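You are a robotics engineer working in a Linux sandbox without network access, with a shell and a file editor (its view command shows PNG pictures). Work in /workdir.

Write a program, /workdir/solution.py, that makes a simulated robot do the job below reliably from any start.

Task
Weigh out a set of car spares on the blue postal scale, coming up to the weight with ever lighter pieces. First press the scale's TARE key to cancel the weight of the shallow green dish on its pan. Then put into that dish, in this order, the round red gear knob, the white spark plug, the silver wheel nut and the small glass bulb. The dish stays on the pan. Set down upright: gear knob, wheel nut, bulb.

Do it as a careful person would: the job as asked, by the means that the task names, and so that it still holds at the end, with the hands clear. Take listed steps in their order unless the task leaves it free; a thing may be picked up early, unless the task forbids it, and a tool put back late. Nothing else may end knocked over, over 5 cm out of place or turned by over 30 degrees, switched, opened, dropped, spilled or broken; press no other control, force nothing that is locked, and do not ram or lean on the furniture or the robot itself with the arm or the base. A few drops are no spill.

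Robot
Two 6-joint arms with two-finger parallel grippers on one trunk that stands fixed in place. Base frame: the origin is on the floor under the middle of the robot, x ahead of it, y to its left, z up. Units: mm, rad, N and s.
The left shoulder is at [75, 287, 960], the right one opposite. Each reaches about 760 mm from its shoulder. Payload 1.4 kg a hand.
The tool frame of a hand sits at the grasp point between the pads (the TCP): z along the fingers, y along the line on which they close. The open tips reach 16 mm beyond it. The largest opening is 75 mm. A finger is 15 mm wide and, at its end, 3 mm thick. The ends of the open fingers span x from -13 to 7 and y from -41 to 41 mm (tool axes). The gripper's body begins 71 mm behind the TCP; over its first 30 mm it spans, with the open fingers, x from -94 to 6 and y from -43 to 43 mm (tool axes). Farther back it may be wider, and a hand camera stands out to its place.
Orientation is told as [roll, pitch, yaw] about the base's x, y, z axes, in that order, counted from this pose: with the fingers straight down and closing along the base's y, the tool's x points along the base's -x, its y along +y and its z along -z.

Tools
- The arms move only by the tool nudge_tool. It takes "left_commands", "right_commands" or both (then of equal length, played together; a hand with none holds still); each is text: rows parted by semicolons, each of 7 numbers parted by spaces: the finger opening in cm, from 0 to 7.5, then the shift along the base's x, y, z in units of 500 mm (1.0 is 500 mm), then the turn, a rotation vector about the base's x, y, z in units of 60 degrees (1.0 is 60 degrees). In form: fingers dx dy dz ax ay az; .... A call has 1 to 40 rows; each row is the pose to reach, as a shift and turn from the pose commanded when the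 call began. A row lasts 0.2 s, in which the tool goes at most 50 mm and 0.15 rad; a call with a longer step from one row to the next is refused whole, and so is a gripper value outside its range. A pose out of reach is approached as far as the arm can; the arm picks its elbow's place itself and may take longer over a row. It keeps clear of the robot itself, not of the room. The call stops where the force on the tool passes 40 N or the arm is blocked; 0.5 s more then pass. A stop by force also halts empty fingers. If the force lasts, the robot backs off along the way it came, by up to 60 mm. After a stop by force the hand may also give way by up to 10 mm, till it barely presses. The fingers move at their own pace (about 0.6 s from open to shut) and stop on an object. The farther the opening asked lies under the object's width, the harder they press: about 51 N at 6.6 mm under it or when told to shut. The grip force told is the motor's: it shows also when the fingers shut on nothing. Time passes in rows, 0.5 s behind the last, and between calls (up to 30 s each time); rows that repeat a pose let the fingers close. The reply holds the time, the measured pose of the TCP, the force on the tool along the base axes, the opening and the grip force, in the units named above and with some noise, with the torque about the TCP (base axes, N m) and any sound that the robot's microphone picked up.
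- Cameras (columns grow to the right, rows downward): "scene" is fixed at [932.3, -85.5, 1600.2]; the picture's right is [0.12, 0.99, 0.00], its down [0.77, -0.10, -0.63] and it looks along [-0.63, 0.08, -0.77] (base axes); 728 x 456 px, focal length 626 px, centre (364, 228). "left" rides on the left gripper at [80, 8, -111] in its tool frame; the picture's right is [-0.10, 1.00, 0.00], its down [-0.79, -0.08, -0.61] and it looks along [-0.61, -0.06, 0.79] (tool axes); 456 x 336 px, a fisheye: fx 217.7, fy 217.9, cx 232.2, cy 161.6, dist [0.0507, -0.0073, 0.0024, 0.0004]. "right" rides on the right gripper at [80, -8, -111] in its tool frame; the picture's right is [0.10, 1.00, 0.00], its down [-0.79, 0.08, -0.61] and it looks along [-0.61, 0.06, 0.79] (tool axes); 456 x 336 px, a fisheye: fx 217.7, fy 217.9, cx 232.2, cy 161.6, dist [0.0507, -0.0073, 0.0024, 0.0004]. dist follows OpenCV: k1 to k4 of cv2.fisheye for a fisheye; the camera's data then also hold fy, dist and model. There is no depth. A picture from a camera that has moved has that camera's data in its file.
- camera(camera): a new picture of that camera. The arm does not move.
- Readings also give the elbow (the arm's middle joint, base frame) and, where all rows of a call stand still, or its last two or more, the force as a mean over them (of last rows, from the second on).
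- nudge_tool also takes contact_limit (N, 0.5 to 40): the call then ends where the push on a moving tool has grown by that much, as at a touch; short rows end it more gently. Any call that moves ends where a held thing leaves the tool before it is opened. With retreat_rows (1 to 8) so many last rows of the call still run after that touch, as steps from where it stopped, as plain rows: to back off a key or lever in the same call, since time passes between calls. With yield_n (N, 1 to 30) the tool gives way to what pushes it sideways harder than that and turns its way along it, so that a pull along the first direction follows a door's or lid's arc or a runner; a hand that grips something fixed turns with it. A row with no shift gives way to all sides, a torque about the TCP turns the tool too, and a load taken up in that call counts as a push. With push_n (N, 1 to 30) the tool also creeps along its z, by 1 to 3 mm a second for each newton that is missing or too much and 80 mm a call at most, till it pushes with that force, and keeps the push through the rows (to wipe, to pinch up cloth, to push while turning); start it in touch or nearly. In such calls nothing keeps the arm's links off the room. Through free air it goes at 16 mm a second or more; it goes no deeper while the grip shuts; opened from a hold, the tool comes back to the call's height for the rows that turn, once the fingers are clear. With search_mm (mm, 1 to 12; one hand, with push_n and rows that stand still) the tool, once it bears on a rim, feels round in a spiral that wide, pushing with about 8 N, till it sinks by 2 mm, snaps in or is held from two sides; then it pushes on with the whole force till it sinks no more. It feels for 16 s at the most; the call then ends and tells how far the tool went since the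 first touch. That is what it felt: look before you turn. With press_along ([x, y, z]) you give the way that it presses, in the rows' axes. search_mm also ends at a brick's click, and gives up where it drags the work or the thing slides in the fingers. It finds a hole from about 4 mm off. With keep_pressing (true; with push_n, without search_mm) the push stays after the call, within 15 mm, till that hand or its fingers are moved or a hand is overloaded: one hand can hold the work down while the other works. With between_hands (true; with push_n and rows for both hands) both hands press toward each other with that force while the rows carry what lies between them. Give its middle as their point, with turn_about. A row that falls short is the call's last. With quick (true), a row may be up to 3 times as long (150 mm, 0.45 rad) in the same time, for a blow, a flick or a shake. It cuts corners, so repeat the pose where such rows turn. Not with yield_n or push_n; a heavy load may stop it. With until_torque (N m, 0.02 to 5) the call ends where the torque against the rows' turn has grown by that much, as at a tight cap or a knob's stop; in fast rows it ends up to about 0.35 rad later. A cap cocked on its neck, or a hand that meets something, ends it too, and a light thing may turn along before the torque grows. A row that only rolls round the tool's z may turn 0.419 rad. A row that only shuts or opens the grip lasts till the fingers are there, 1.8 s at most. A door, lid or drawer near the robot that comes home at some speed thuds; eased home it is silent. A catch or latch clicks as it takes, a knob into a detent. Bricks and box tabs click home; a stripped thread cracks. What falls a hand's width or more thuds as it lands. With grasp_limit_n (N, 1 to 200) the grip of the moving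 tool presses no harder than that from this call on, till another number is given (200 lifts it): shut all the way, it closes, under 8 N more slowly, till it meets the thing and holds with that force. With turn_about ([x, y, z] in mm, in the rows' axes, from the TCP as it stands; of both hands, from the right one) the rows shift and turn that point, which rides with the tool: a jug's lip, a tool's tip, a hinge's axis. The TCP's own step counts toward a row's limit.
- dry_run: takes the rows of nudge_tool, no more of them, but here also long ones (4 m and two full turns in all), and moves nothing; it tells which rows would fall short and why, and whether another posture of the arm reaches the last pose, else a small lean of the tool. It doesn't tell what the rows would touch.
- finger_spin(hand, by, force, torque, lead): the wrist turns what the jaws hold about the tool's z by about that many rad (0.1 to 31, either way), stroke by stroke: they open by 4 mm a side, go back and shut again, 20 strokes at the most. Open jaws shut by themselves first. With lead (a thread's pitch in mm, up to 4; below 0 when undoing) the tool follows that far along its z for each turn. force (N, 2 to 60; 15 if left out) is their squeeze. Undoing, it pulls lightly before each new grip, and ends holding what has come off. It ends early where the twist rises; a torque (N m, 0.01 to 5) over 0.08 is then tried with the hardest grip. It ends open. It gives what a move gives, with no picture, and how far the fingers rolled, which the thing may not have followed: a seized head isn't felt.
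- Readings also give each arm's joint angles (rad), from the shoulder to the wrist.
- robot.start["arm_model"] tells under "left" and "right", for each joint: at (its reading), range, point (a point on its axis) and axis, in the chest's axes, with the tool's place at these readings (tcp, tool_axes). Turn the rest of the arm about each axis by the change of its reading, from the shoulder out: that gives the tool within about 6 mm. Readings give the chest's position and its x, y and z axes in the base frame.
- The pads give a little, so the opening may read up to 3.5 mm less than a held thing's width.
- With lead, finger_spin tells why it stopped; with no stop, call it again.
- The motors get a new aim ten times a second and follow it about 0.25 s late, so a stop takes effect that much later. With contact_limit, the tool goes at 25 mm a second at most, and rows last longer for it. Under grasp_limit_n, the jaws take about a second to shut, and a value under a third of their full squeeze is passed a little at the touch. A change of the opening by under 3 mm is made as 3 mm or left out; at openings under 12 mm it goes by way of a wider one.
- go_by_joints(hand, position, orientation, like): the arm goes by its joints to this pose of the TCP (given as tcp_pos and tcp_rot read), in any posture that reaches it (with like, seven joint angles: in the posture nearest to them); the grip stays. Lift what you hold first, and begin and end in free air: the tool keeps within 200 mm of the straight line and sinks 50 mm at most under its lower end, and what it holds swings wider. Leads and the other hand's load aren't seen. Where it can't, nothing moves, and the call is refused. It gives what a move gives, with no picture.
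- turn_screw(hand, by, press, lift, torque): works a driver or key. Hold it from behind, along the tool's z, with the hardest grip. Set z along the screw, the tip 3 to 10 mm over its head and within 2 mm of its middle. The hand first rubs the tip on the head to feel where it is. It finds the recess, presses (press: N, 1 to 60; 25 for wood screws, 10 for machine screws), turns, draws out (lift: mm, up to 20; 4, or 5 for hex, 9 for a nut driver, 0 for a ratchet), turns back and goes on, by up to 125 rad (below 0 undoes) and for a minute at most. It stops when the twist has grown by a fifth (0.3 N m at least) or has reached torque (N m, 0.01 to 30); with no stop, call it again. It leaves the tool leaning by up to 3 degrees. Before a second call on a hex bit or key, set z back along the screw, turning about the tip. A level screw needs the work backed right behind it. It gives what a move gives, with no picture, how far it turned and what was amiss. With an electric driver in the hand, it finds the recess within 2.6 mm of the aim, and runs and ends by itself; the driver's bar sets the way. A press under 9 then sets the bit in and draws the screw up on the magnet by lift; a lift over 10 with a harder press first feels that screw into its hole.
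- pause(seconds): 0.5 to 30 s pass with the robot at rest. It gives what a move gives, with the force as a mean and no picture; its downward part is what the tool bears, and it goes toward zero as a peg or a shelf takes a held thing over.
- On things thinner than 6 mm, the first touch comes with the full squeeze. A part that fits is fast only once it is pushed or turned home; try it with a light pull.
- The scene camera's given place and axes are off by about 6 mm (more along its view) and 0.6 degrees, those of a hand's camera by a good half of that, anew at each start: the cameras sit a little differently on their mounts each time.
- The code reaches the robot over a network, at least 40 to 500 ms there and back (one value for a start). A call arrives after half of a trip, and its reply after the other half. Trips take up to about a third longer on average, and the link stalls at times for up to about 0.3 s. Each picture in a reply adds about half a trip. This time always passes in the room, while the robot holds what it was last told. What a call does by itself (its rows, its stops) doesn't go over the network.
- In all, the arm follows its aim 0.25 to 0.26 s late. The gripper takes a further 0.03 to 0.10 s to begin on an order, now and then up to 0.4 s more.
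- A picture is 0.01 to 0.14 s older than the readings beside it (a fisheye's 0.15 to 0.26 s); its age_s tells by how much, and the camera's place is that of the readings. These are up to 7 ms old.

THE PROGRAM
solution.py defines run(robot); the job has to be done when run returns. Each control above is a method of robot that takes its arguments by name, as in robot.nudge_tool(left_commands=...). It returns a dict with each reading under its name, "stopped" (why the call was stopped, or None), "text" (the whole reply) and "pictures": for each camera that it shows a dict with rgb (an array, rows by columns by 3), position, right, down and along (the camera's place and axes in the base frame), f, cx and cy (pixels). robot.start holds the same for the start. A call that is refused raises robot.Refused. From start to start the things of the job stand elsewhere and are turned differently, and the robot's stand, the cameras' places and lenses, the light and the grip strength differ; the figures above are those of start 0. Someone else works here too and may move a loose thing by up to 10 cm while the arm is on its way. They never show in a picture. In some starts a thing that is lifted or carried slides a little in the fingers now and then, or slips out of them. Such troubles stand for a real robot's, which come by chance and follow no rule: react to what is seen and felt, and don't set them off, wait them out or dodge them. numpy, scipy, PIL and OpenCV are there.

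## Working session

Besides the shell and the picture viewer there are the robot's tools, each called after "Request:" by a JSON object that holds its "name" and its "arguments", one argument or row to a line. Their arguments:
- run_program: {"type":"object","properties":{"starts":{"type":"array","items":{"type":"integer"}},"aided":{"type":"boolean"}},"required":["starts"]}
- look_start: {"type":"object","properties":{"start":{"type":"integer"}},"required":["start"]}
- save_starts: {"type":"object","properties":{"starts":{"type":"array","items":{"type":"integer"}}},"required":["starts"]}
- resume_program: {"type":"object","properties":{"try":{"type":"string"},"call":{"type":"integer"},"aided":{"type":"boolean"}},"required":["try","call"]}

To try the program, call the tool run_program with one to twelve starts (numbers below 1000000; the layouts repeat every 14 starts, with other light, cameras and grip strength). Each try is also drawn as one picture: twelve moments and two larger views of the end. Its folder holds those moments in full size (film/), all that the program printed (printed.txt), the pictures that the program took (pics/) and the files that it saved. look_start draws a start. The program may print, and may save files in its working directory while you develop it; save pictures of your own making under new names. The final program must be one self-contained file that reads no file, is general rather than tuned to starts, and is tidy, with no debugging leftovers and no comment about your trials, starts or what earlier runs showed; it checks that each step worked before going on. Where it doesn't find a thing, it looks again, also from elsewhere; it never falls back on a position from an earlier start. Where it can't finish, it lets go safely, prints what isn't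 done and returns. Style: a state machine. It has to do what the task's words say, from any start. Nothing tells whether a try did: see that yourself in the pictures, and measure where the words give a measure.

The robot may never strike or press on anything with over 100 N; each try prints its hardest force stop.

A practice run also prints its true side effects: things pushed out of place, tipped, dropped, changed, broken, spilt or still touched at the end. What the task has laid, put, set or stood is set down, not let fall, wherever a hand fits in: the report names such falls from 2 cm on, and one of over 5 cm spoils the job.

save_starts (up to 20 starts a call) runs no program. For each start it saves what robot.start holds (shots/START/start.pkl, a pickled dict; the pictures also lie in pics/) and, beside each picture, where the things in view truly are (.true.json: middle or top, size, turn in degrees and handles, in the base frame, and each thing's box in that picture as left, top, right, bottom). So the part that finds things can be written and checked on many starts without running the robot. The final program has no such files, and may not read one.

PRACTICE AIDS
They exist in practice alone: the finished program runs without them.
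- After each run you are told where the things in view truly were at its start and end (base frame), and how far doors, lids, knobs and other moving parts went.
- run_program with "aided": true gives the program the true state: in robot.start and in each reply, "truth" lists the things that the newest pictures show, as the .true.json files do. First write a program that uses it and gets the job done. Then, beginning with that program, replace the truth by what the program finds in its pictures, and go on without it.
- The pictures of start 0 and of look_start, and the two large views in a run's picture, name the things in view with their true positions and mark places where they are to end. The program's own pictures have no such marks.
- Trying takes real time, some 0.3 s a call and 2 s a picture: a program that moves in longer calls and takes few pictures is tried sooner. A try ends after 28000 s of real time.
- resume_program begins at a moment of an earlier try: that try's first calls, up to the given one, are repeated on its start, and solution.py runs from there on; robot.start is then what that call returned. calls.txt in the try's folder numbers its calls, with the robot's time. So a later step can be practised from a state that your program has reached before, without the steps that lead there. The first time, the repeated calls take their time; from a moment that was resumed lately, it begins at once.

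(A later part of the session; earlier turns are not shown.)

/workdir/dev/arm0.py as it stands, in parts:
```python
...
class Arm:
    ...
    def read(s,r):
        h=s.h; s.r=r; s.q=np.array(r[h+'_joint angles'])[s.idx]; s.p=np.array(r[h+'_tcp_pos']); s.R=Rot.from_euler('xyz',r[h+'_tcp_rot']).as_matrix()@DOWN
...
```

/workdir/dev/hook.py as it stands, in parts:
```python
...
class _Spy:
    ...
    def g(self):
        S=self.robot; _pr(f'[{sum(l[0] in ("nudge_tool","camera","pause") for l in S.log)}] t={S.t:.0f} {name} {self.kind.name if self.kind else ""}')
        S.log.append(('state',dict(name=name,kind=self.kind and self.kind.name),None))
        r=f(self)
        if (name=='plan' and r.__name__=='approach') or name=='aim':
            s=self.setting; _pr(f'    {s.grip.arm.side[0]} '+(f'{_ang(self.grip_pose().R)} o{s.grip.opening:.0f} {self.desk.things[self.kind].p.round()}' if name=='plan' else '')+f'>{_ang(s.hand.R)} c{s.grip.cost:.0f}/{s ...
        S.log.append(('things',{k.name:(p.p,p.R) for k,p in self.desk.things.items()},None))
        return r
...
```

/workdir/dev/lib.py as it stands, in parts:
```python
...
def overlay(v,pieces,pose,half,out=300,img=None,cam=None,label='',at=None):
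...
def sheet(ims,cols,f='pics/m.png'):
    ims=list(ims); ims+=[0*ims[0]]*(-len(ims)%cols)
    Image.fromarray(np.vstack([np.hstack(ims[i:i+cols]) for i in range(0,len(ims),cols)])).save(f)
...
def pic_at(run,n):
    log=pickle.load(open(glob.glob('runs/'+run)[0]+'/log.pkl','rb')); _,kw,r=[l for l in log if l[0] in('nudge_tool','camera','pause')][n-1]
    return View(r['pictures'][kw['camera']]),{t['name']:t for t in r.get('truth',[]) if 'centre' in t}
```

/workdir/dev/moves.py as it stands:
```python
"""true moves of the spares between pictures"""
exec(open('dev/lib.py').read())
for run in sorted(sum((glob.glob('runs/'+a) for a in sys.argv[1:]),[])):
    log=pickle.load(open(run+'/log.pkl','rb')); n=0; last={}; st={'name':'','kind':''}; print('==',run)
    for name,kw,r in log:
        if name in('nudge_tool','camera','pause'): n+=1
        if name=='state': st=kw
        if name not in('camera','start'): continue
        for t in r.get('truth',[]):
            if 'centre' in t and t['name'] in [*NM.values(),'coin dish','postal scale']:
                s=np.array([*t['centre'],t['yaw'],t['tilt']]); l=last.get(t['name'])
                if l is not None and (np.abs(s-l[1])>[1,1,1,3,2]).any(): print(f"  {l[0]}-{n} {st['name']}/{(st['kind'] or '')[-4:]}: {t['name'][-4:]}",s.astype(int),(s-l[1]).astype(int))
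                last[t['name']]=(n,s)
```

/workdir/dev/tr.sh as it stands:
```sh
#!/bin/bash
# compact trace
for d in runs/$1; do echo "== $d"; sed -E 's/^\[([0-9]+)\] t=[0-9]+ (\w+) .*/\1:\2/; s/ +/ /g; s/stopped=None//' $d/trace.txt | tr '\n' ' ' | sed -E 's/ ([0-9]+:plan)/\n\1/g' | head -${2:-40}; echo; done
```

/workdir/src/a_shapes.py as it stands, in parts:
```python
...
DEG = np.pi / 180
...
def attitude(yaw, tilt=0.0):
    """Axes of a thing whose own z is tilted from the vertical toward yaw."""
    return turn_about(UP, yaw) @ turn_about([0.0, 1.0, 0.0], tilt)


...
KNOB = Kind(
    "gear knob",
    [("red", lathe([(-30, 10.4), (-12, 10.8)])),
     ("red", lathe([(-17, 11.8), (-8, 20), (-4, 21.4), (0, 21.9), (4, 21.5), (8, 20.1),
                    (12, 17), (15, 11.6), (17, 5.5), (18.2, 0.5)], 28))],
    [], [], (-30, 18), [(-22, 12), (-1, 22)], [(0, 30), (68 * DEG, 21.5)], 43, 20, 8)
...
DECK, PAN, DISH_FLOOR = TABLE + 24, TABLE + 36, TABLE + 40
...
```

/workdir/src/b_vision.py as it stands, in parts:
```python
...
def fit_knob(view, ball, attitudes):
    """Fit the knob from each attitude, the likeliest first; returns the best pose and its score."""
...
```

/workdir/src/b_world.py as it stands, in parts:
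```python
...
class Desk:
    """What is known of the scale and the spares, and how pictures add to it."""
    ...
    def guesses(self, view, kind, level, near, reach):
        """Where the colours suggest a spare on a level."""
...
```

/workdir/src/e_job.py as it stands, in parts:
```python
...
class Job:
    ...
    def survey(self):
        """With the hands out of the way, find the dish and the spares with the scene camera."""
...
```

```bash
cd /workdir && mkdir -p src_v016 && cp src/* src_v016/; dev/tr.sh '016*start2' 12;  dev/tr.sh '016*start4' 12; dev/tr.sh '016*start7' 14; dev/tr.sh '016*start12' 12; python3 dev/moves.py '016*' | cut -c1-110
```

```text
== runs/016_start2
0:survey fit 0.86 fit 0.64 fit 0.67 fit 0.57 1:tare dish 0.85 dish 0.79 dish 0.75 display 60  ['heard: click'] dish 0.86 display 34
15:plan  r h0 l15 o75 [ 552. -317. 810.]>h15 l15 c0/6 at [-55. -30. 30.] 15:approach fit 0.94 17:descend fit 0.94 miss  fit 0.91 miss [0.9 1.3 2. ] 25:close width 42.9 26:aim  r >h30 l16 c0/4 at [-55. -30. 30.] 26:carry 28:set_down dish 0.95 set_down: a pose is out of the right arm's reach 29:recover 30:survey fit 0.65 fit 0.65 fit 0.55 32:aim  r >h45 l24 c0/11 at [-55. -30. 31.] 32:carry 34:set_down dish 0.94 dish 0.84 rest [-1.4 0.6 -0.4] 44:inspect fit 0.84 45:survey fit 0.77 fit 0.64 fit 0.66 fit 0.55
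47:plan  r h51 l30 o46 [ 600. -165. 789.]>h0 l30 c3/9 at [ 11. -30. 9.] 47:approach fit 0.69 49:descend fit 0.61 miss  fit 0.56 miss [1.3 2.7 1.2] 59:close width 14.5 60:aim  r >h30 l30 c3/6 at [ 22. -20. 9.] 60:carry 62:set_down dish 0.83 set_down: a pose is out of the right arm's reach 63:recover 64:survey fit 0.78 fit 0.64 fit 0.55 66:aim  r >h15 l30 c3/10 at [ 11. -30. 9.] 66:carry 68:set_down dish 0.95 dish 0.78 rest [0.7 4.3 2.4] 79:inspect fit 0.56 80:survey fit 0.8 fit 0.65 fit 0.57 fit 0.55
82:plan  l h16 l30 o50 [507. 273. 789.]>h-90 l30 c3/4 at [-44. 30. 9.] 82:approach dish 0.75
84:plan  l h16 l22 o50 [507. 273. 789.]>h-75 l30 c1/5 at [-44. 30. 10.] 84:approach fit 0.48 86:descend fit 0.62 miss  fit 0.67 miss [1. 2.5 1.3] 94:close width 19.4 95:aim  l >h-45 l30 c1/5 at [-11. 30. 10.] 95:carry 97:set_down dish 0.85 dish 0.81 rest [ 1.9 -1.2 1. ] 106:inspect fit 0.62 107:survey fit 0.76 fit 0.64 fit 0.55 fit 0.62
109:plan  l h-57 l38 o50 [562. 144. 790.]>h-15 l38 c5/6 at [33. 20. 10.] 109:approach fit 0.63 111:descend fit 0.56 miss  fit 0.56 miss [1. 0.4 0.7] 119:close width 17.7 120:aim  l >h-15 l38 c5/6 at [33. 20. 10.] 120:carry 122:set_down dish 0.98 dish 0.95 rest [ 1.2 -0.5 -1.4] 132:inspect fit 0.58 133:survey fit 0.76 fit 0.64 fit 0.55 fit 0.61
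135:plan 135:finish Done. 
== runs/016_start4
0:survey fit 0.92 fit 0.67 fit 0.64 fit 0.59 1:tare dish 0.9 dish 0.76 dish 0.82 display 59  ['heard: click'] dish 0.65 display 33
15:plan  r h0 l30 o75 [ 528. -293. 810.]>h30 l30 c2/5 at [ 44. -20. 30.] 15:approach fit 0.92 17:descend fit 0.92 miss  fit 0.78 miss [0.9 0.8 0.5] 24:close width 43.0 25:aim  r >h15 l30 c2/3 at [ 44. -10. 30.] 25:carry 27:set_down dish 0.97 dish 0.98 rest [2.5 1. 3.1] 36:inspect fit 0.87 37:survey fit 0.91 fit 0.67 fit 0.65 fit 0.55
39:plan  r h88 l15 r-10 o28 [ 626. -395. 789.]>h-15 l15 c13/17 at [-33. -30. 9.] 39:approach fit 0.72 41:descend fit 0.6 miss  fit 0.58 miss [0.8 3.2 1. ] descend: a finger came down on something 55:recover 57:survey fit 0.9 fit 0.68 fit 0.66 fit 0.55
59:plan  r h-90 l15 r10 o28 [ 625. -395. 789.]>h-30 l15 c13/19 at [-22. -30. 9.] 59:approach fit 0.73 61:descend fit 0.7 miss  fit 0.7 miss [2.3 1.5 1.1] 70:close width 14.6 71:aim  r >h-30 l14 c13/20 at [-22. -30. 9.] 71:carry 73:set_down dish 0.96 set_down: a pose is out of the right arm's reach 74:recover 75:survey fit 0.89 fit 0.67 fit 0.55 77:aim  r >h0 l14 c13/20 at [-22. -30. 9.] 77:carry 79:set_down dish 0.93 dish 0.84 rest [ 1.1 -0.5 -2.4] 89:inspect fit 0.69 90:survey fit 0.9 fit 0.68 fit 0.56 fit 0.55
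92:plan  r h2 l30 o50 [520. 45. 789.]>h-15 l30 c3/4 at [ 0. 20. 9.] 92:approach fit 0.54 94:descend fit 0.61 miss  fit 0.61 miss [0. 3.5 1.3] fit 0.63 miss [2.7 0.8 1.3] 107:close width 19.4 108:aim  r >h-15 l30 c3/3 at [ 0. 20. 9.] 108:carry 110:set_down dish 0.98 dish 0.92 rest [-0.3 0.2 -0.1] 120:inspect fit 0.61 121:survey fit 0.9 fit 0.69 fit 0.56 fit 0.55
123:plan  l h-62 l38 o50 [563. 212. 790.]>h-45 l37 c6/7 at [-44. 20. 10.] 123:approach dish 0.79
125:plan  l h-62 l38 o50 [563. 212. 790.]>h-45 l37 c6/7 at [-44. 20. 10.] 125:approach fit 0.76 127:descend fit 0.67 miss  fit 0.64 miss [0.2 0.7 0.9] 135:close width 17.8 136:aim  l >h-45 l38 c6/7 at [-44. 20. 10.] 136:carry 138:set_down dish 0.75 dish 0.78 rest [-0.5 -1.5 1. ] 147:inspect fit 0.77 148:survey fit 0.91 fit 0.55 fit 0.56 fit 0.55
150:plan 150:finish Done. 
== runs/016_start7
0:survey fit 0.86 fit 0.69 fit 0.72 fit 0.56 1:tare dish 0.92 dish 0.74 dish 0.74 display 59  ['heard: click'] dish 0.86 display 33
15:plan  r h15 l15 o75 [ 417. -172. 810.]>h75 l15 c0/2 at [-33. -30. 30.] 15:approach fit 0.95 17:descend fit 0.94 miss  fit 0.84 miss [0.6 0.2 1.2] 22:close width 42.8 23:aim  r >h75 l15 c0/2 at [-33. -30. 30.] 23:carry 25:set_down dish 0.89 dish 0.88 rest [ 0. -0.1 1.4] 34:inspect fit 0.87 35:survey fit 0.76 fit 0.7 fit 0.73 fit 0.55
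37:plan  r h17 l15 r-10 o75 [519. -57. 842.]>h-15 l18 c3/19 at [ -90. -360. -18.] 37:approach fit 0.87
39:plan  r h11 l30 o46 [ 490. -311. 789.]>h45 l30 c2/3 at [44. 0. 9.] 39:approach fit 0.7 41:descend fit 0.68 miss  fit 0.66 miss [0.8 4. 1. ] fit 0.64 miss [0.7 1.8 0.3] 56:close width 14.6 57:aim  r >h45 l30 c2/3 at [44. 10. 9.] 57:carry 59:set_down dish 0.83 dish 0.5 rest [ 5.8 -0. 2.2] 70:inspect fit 0.69 71:survey fit 0.75 fit 0.7 fit 0.7 fit 0.56
73:plan  l h-38 l22 o50 [541. 139. 789.]>h-45 l30 c1/4 at [11. 20. 10.] 73:approach dish 0.75
75:plan  l h-38 l30 o50 [541. 139. 789.]>h-45 l38 c3/5 at [11. 20. 10.] 75:approach fit 0.54 77:descend fit 0.61 miss  fit 0.57 miss [0.2 4.8 1.2] fit 0.57 miss [0.1 0.9 1.1] 90:close width 19.6 91:aim  l >h-45 l38 c3/5 at [11. 20. 10.] 91:carry 93:set_down dish 0.81 dish 0.59 rest [ 2.3 -1.4 1.1] 102:inspect fit None inspect: the wheel nut is not where it was 103:recover 103:survey fit 0.75 fit 0.7 fit 0.68 fit 0.56
105:plan  r h3 l23 r-10 o75 [519. -57. 842.]>h30 l26 c3/19 at [ -90. -300. -18.] 105:approach fit 0.84
107:plan  l h-106 l30 o50 [512. 189. 790.]>h-30 l38 c4/19 at [-22. 30. 11.] 107:approach fit 0.49 110:descend fit 0.66 miss  fit 0.59 miss [1.5 1.8 1. ] 122:close width 17.6 123:aim  l >h-90 l30 c4/30 at [-90. 360. -30.] 123:carry 125:set_down rest [-3.9 -1.1 2.4] 134:inspect fit 0.61 135:survey fit 0.76 fit 0.69 fit 0.69 fit 0.6
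137:plan  l h89 l38 o50 [504. 330. 790.]>h-75 l38 c6/13 at [-22. 30. 10.] 137:approach fit 0.51 139:descend fit 0.48 miss  fit 0.54
149:plan  l h89 l30 o50 [507. 342. 790.]>h-75 l30 c7/16 at [-22. 30. 10.] 149:approach fit 0.57 151:descend fit 0.56 miss  fit 0.54 miss [3.1 2.8 1.4] fit 0.53 miss [1.7 1.8 1.5] 168:close width 17.6 169:aim  l >h-75 l38 c7/21 at [-22. 30. 11.] 169:carry 171:set_down dish 0.76 dish 0.72 rest [2.2 1.5 3.6] 181:inspect fit 0.62 182:survey fit 0.73 fit 0.62 fit 0.69 fit 0.57
184:plan 184:finish Done. 
== runs/016_start12
0:survey fit 0.81 fit 0.61 fit 0.7 fit 0.54 1:tare dish 0.94 dish 0.89 dish 0.82 display None  ['heard: click'] dish 0.89 dish 0.98 display 33
18:plan  l h-30 l15 o75 [474. 48. 810.]>h15 l15 c0/0 at [-44. 10. 30.] 18:approach fit 0.96 20:descend fit 0.89 miss  fit 0.86 miss [0.5 0.7 2. ] 28:close width 43.0 29:aim  l >h-30 l15 c0/0 at [-33. 20. 30.] 29:carry 31:set_down dish 0.93 dish 0.93 rest [-2. 0.8 2.5] 40:inspect fit 0.82 41:survey fit 0.82 fit 0.58 fit 0.69 fit 0.44
43:plan  l h63 l0 r-20 o28 [619. 114. 789.]>h-30 l0 c24/25 at [44. 10. 8.] 43:approach fit 0.76 45:descend fit 0.57 miss  fit 0.55 miss [3. 2.3 0.9] descend: a finger came down on something 58:recover 59:survey fit 0.81 fit 0.59 fit 0.7 fit 0.44
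61:plan  l h-118 l0 r10 o28 [619. 113. 789.]>h-15 l0 c8/9 at [44. -0. 9.] 61:approach fit 0.76 63:descend fit 0.63 miss  descend: a pose is out of the left arm's reach 66:recover 67:survey fit 0.81 fit 0.58 fit 0.7 fit 0.44
69:plan  l h-117 l-8 r20 o28 [619. 113. 789.]>h75 l-8 c25/29 at [33. 20. 9.] 69:approach fit 0.76 71:descend fit 0.67 miss  fit 0.68 miss [1.4 0.9 1. ] 79:close width 14.5 80:aim  l >h75 l-7 c25/29 at [33. 20. 9.] 80:carry 83:set_down dish 0.98 dish 0.98 rest [ 2.7 -0.4 1.8] 92:inspect fit 0.7 93:survey fit 0.82 fit 0.58 fit 0.76 fit 0.43
95:plan  l h16 l-22 o50 [230. 403. 789.]>h-45 l-14 c10/15 at [-44. -30. 10.] 95:approach fit 0.52
97:plan  l h-20 l-22 o50 [229. 403. 789.]>h-45 l-14 c9/14 at [-44. -30. 10.] 97:approach fit 0.49 99:descend fit 0.61 miss  fit 0.52 miss [4.4 8.6 1.4] fit 0.54 miss [4.3 4.7 1.2] fit 0.52 miss [1.2 2.1 1. ] 122:close width 19.4 123:aim  l >h-60 l-15 c9/15 at [-44. -30. 11.] 123:carry 125:set_down dish 0.99 dish 0.96 rest [1.5 1. 4.9] 134:inspect fit 0.53 135:survey fit 0.82 fit 0.58 fit 0.76 fit 0.59
137:plan  l h-28 l-7 o50 [248. 460. 790.]>h60 l-8 c2/7 at [ 44. -20. 10.] 137:approach fit 0.68 139:descend fit 0.7 miss  fit 0.77 miss [2.4 2.2 1. ] 147:close width 17.8 148:aim  l >h60 l-8 c2/6 at [ 44. -20. 10.] 148:carry 150:set_down dish 0.95 dish 0.93 rest [-2.1 1.2 2. ] 161:inspect fit 0.82 162:survey fit 0.79 fit 0.63 fit 0.76 fit 0.61
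164:plan 164:finish Done. 
== runs/016_start0
  28-32 set_down/knob: knob [579 -22 878 -59   3] [122 260  74  15   3]
  32-34 set_down/knob: knob [582 -17 861 -60   1] [  3   5 -17  -1  -2]
  34-41 inspect/knob: knob [579 -17 844 -60   0] [ -3   0 -17   0  -1]
  54-58 set_down/plug: plug [510   6 870 -74   5] [-14 339  81  97   5]
  58-60 set_down/plug: plug [507   6 842 -75   2] [ -3   0 -28  -1  -3]
  60-70 inspect/plug: plug [506   2 829 -75   0] [ -1  -4 -13   0  -2]
  92-96 set_down/ nut:  nut [473 -46 869 -59   6] [  91 -323   76   63    6]
  96-98 set_down/ nut:  nut [472 -45 840 -61   4] [ -1   1 -29  -2  -2]
  98-106 inspect/ nut:  nut [475 -45 833 -62   0] [ 3  0 -7 -1 -4]
  123-127 set_down/bulb: bulb [522 -45 872  60   4] [  18 -353   82  -15    4]
  127-129 set_down/bulb: bulb [520 -46 839  59   3] [ -2  -1 -33  -1  -1]
  129-138 inspect/bulb: bulb [524 -47 830  59   0] [ 4 -1 -9  0 -3]
== runs/016_start1
  27-31 set_down/knob: knob [596 -20 879  -4   4] [ 82 187  75   0   4]
  31-33 set_down/knob: knob [593 -20 859  -4   1] [ -3   0 -20   0  -3]
  33-40 inspect/knob: knob [594 -24 844  -5   0] [  1  -4 -15  -1  -1]
  52-56 set_down/plug: plug [523 -59 882  89   7] [ 88 182  93  67   7]
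  56-58 set_down/plug: plug [520 -55 842  90   2] [ -3   4 -40   1  -5]
  58-67 inspect/plug: plug [520 -55 829  90   0] [  0   0 -13   0  -2]
  73-76 descend/ nut:  nut [382 134 793 147   0] [-28 -72   0  -6   0]
  101-105 set_down/ nut:  nut [488  -6 877 135   5] [ 106 -140   84  -12    5]
  105-107 set_down/ nut:  nut [491  -6 855 134   2] [  3   0 -22  -1  -3]
  107-114 inspect/ nut:  nut [486 -12 833 134   0] [ -5  -6 -22   0  -2]
  132-136 set_down/bulb: bulb [540 -16 891  59   8] [  51 -171  101  -52    8]
  136-138 set_down/bulb: bulb [534 -15 845  59   3] [ -6   1 -46   0  -5]
  138-146 inspect/bulb: bulb [535 -14 830  59   0] [  1   1 -15   0  -3]
== runs/016_start12
  28-32 set_down/knob: knob [413 264 891  44   8] [-48 213  87   1   8]
  32-34 set_down/knob: knob [412 265 854  44   3] [ -1   1 -37   0  -5]
  34-41 inspect/knob: knob [403 266 844  44   0] [ -9   1 -10   0  -3]
  48-53 descend/plug: plug [615 125 789 -27   0] [ 3 -1  0  0  0]
  53-61 survey/plug: plug [617 124 789 -27   0] [ 2 -1  0  0  0]
  79-84 set_down/plug: plug [470 294 879 166   8] [-147  170   90  193    8]
  84-86 set_down/plug: plug [453 296 831 165   1] [-17   2 -48  -1  -7]
  86-93 inspect/plug: plug [454 296 829 164   0] [ 1  0 -2 -1 -1]
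  122-126 set_down/ nut:  nut [436 214 882  -2  15] [ 219 -195   89  -42   15]
  126-128 set_down/ nut:  nut [432 218 843   0   9] [ -4   4 -39   2  -6]
  128-135 inspect/ nut:  nut [429 221 833  -2   0] [ -3   3 -10  -2  -9]
  147-151 set_down/bulb: bulb [496 285 878 -31   9] [ 263 -183   88   86    9]
  151-153 set_down/bulb: bulb [493 277 840 -30   3] [ -3  -8 -38   1  -6]
  153-162 inspect/bulb: bulb [485 280 830 -31   0] [ -8   3 -10  -1  -3]
== runs/016_start14
  25-29 set_down/knob: knob [581 -17 877 -59   3] [124 265  73  15   3]
  29-31 set_down/knob: knob [578 -17 857 -60   1] [ -3   0 -20  -1  -2]
  31-38 inspect/knob: knob [582 -21 844 -60   0] [  4  -4 -13   0  -1]
  52-56 set_down/plug: plug [509   6 873 -75   3] [-15 339  84  96   3]
  56-58 set_down/plug: plug [504   7 833 -75   2] [ -5   1 -40   0  -1]
  58-69 inspect/plug: plug [505   4 829 -75   0] [ 1 -3 -4  0 -2]
  90-94 set_down/ nut:  nut [ 475  -45  871 -148    4] [  93 -322   78  -26    4]
  94-96 set_down/ nut:  nut [ 473  -47  852 -151    1] [ -2  -2 -19  -3  -3]
  96-103 inspect/ nut:  nut [ 468  -43  833 -150    0] [ -5   4 -19   1  -1]
  121-125 set_down/bulb: bulb [527 -47 864  60   2] [  23 -355   74  -15    2]
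  125-127 set_down/bulb: bulb [518 -44 839  59   4] [ -9   3 -25  -1   2]
  127-135 inspect/bulb: bulb [521 -44 830  59   0] [ 3  0 -9  0 -4]
== runs/016_start2
  25-29 set_down/knob: knob [534 -42 882  33   4] [-18 271  78  30   4]
  29-32 survey/knob: knob [ 336 -318 1008    4   16] [-198 -276  126  -29   12]
  32-35 set_down/knob: knob [542 -28 887  49  10] [ 206  290 -121   45   -6]
  35-37 set_down/knob: knob [535 -32 855  49   8] [ -7  -4 -32   0  -2]
  37-45 inspect/knob: knob [536 -29 844  47   0] [  1   3 -11  -2  -8]
  59-63 set_down/plug: plug [620 -34 865 -62   4] [ 14 120  76 -23   4]
  63-66 survey/plug: plug [ 341 -303 1002  -88   27] [-279 -269  137  -26   23]
  66-69 set_down/plug: plug [617 -18 887 -75   7] [ 276  285 -115   13  -20]
  69-71 set_down/plug: plug [603 -25 845 -75   2] [-14  -7 -42   0  -5]
  71-80 inspect/plug: plug [610 -35 829 -76   0] [  7 -10 -16  -1  -2]
  94-98 set_down/ nut:  nut [ 581   21  874 -106   11] [  70 -251   81  -55   11]
  98-100 set_down/ nut:  nut [ 576   20  845 -106    9] [ -5  -1 -29   0  -2]
  100-107 inspect/ nut:  nut [ 577   22  833 -106    0] [  1   2 -12   0  -9]
  119-123 set_down/bulb: bulb [621   8 868  75   4] [  54 -130   78   50    4]
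  123-125 set_down/bulb: bulb [626  10 849  75   1] [  5   2 -19   0  -3]
  125-133 inspect/bulb: bulb [625  15 830  75   0] [ -1   5 -19   0  -1]
== runs/016_start4
  24-28 set_down/knob: knob [ 630 -125  881  -75    4] [108 164  77  15   4]
  28-30 set_down/knob: knob [ 626 -127  855  -76    2] [ -4  -2 -26  -1  -2]
  30-37 inspect/knob: knob [ 627 -126  844  -76    0] [  1   1 -11   0  -2]
  70-74 set_down/plug: plug [ 556 -130  884   62    7] [-64 249  95  62   7]
  74-77 survey/plug: plug [ 314 -321  991   90    9] [-242 -191  107   28    2]
  77-80 set_down/plug: plug [ 559 -135  887   90    9] [ 245  186 -104    0    0]
  80-82 set_down/plug: plug [ 546 -142  836   90    2] [-13  -7 -51   0  -7]
  82-90 inspect/plug: plug [ 547 -143  829   89    0] [ 1 -1 -7 -1 -2]
  107-111 set_down/ nut:  nut [587 -90 884 106   5] [  73 -136   91  -15    5]
  111-113 set_down/ nut:  nut [587 -94 854 105   3] [  0  -4 -30  -1  -2]
  113-121 inspect/ nut:  nut [584 -96 833 104   0] [ -3  -2 -21  -1  -3]
  135-139 set_down/bulb: bulb [ 540  -93  870 -135    4] [ -13 -310   80   17    4]
  139-141 set_down/bulb: bulb [ 537  -89  839 -135    2] [ -3   4 -31   0  -2]
  141-148 inspect/bulb: bulb [ 538  -88  830 -136    0] [ 1  1 -9 -1 -2]
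== runs/016_start7
  22-26 set_down/knob: knob [ 524  -59  881 -101    3] [112 116  77  60   3]
  26-28 set_down/knob: knob [ 529  -55  858 -102    1] [  5   4 -23  -1  -2]
  28-35 inspect/knob: knob [ 524  -58  844 -102    0] [ -5  -3 -14   0  -1]
  56-60 set_down/plug: plug [597 -40 867 134   5] [123 278  78  33   5]
  60-62 set_down/plug: plug [591 -32 837 135   1] [ -6   8 -30   1  -4]
  62-71 inspect/plug: plug [594 -32 829 135   0] [ 3  0 -8  0 -1]
  90-94 set_down/ nut:  nut [ 576  -17  880 -106   12] [  36 -156   87   -8   12]
  94-96 set_down/ nut:  nut [ 574  -19  842 -105   10] [ -2  -2 -38   1  -2]
  96-103 inspect/ nut:  nut [ 577  -22  833 -105    0] [  3  -3  -9   0 -10]
  122-135 inspect/bulb: bulb [502 344 790 178   0] [ -9 149   0   4   0]
  168-172 set_down/bulb: bulb [550 -12 888  17  14] [  48 -356   98 -161   14]
  172-174 set_down/bulb: bulb [548 -13 841  14   9] [ -2  -1 -47  -3  -5]
  174-182 inspect/bulb: bulb [544  -8 830  15   0] [ -4   5 -11   1  -9]
== runs/016_start8
  34-39 set_down/knob: knob [ 606   16  893 -138    4] [162 199  89  29   4]
  39-41 set_down/knob: knob [ 603   25  857 -137    2] [ -3   9 -36   1  -2]
  41-48 inspect/knob: knob [ 600   26  844 -137    0] [ -3   1 -13   0  -2]
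  61-66 set_down/plug: plug [527   1 871 -59   2] [-33 108  82  28   2]
  66-68 set_down/plug: plug [516  -1 830 -59   2] [-11  -2 -41   0   0]
  68-75 inspect/plug: plug [519   2 829 -60   0] [ 3  3 -1 -1 -2]
  90-94 set_down/ nut:  nut [547  53 883 -59   6] [ 162 -183   90  -48    6]
  94-96 set_down/ nut:  nut [547  48 849 -59   2] [  0  -5 -34   0  -4]
  96-106 inspect/ nut:  nut [542  52 833 -59   0] [ -5   4 -16   0  -2]
  118-123 set_down/bulb: bulb [ 501   28  872 -135    4] [-105 -148   82   -6    4]
  123-125 set_down/bulb: bulb [ 500   30  844 -135    1] [ -1   2 -28   0  -3]
  125-132 inspect/bulb: bulb [ 499   32  830 -134    0] [ -1   2 -14   1  -1]
```

View /workdir/runs/016_start7/film.png

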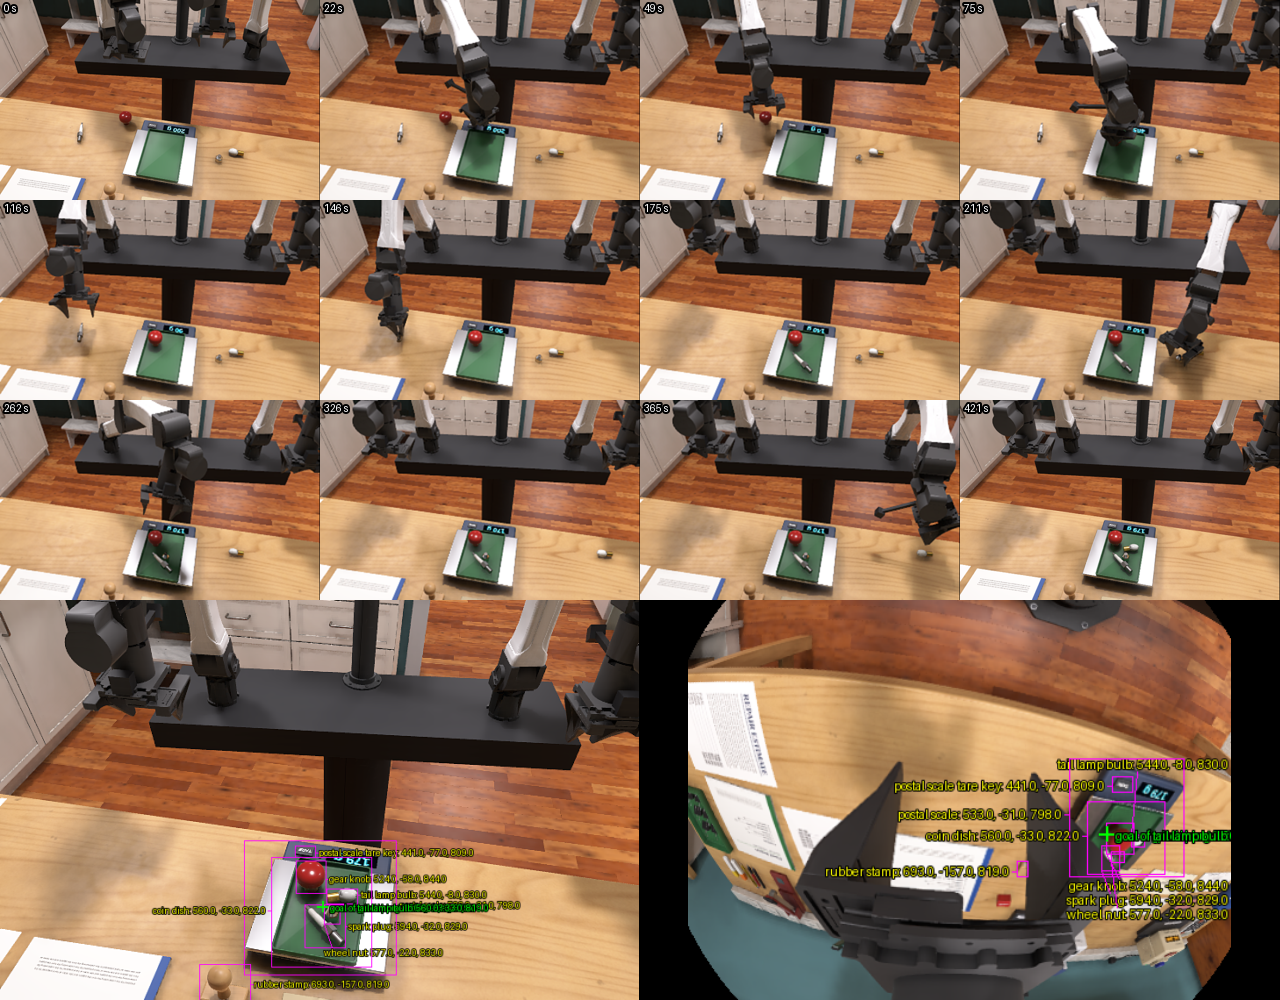

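```bash
cd /workdir && export OMP_NUM_THREADS=1; python3 dev/show.py '016*start7' '[60,62,96,103]' 2 1.3; cp pics/m.png pics/m1.png; cat > /tmp/k.py <<'EOF'
exec(open('dev/lib.py').read())
ims=[]
for run,n in (('016*start7',37),('016*start7',105),('016*start2',47),('016*start12',43)):
    v,T=pic_at(run,n); D=Desk(); D.survey(v,[]); g=D.guesses(v,KNOB,DISH_FLOOR,None,None)[0]
    up,su=fit_knob(v,g.p,[np.eye(3)]); f,sf=fit_knob(v,g.p,list(attitude(np.arange(0,360,15)*DEG,68*DEG)))
    ims+=[overlay(v,None,up,26,220),overlay(v,None,up,26,220,img=v.maps['red']),overlay(v,KNOB.pieces,up,26,220,label='%.2f'%su),overlay(v,KNOB.pieces,f,26,220,label='%.2f'%sf)]
sheet(ims,4)
EOF
python3 /tmp/k.py
```

```text
(no output)
```

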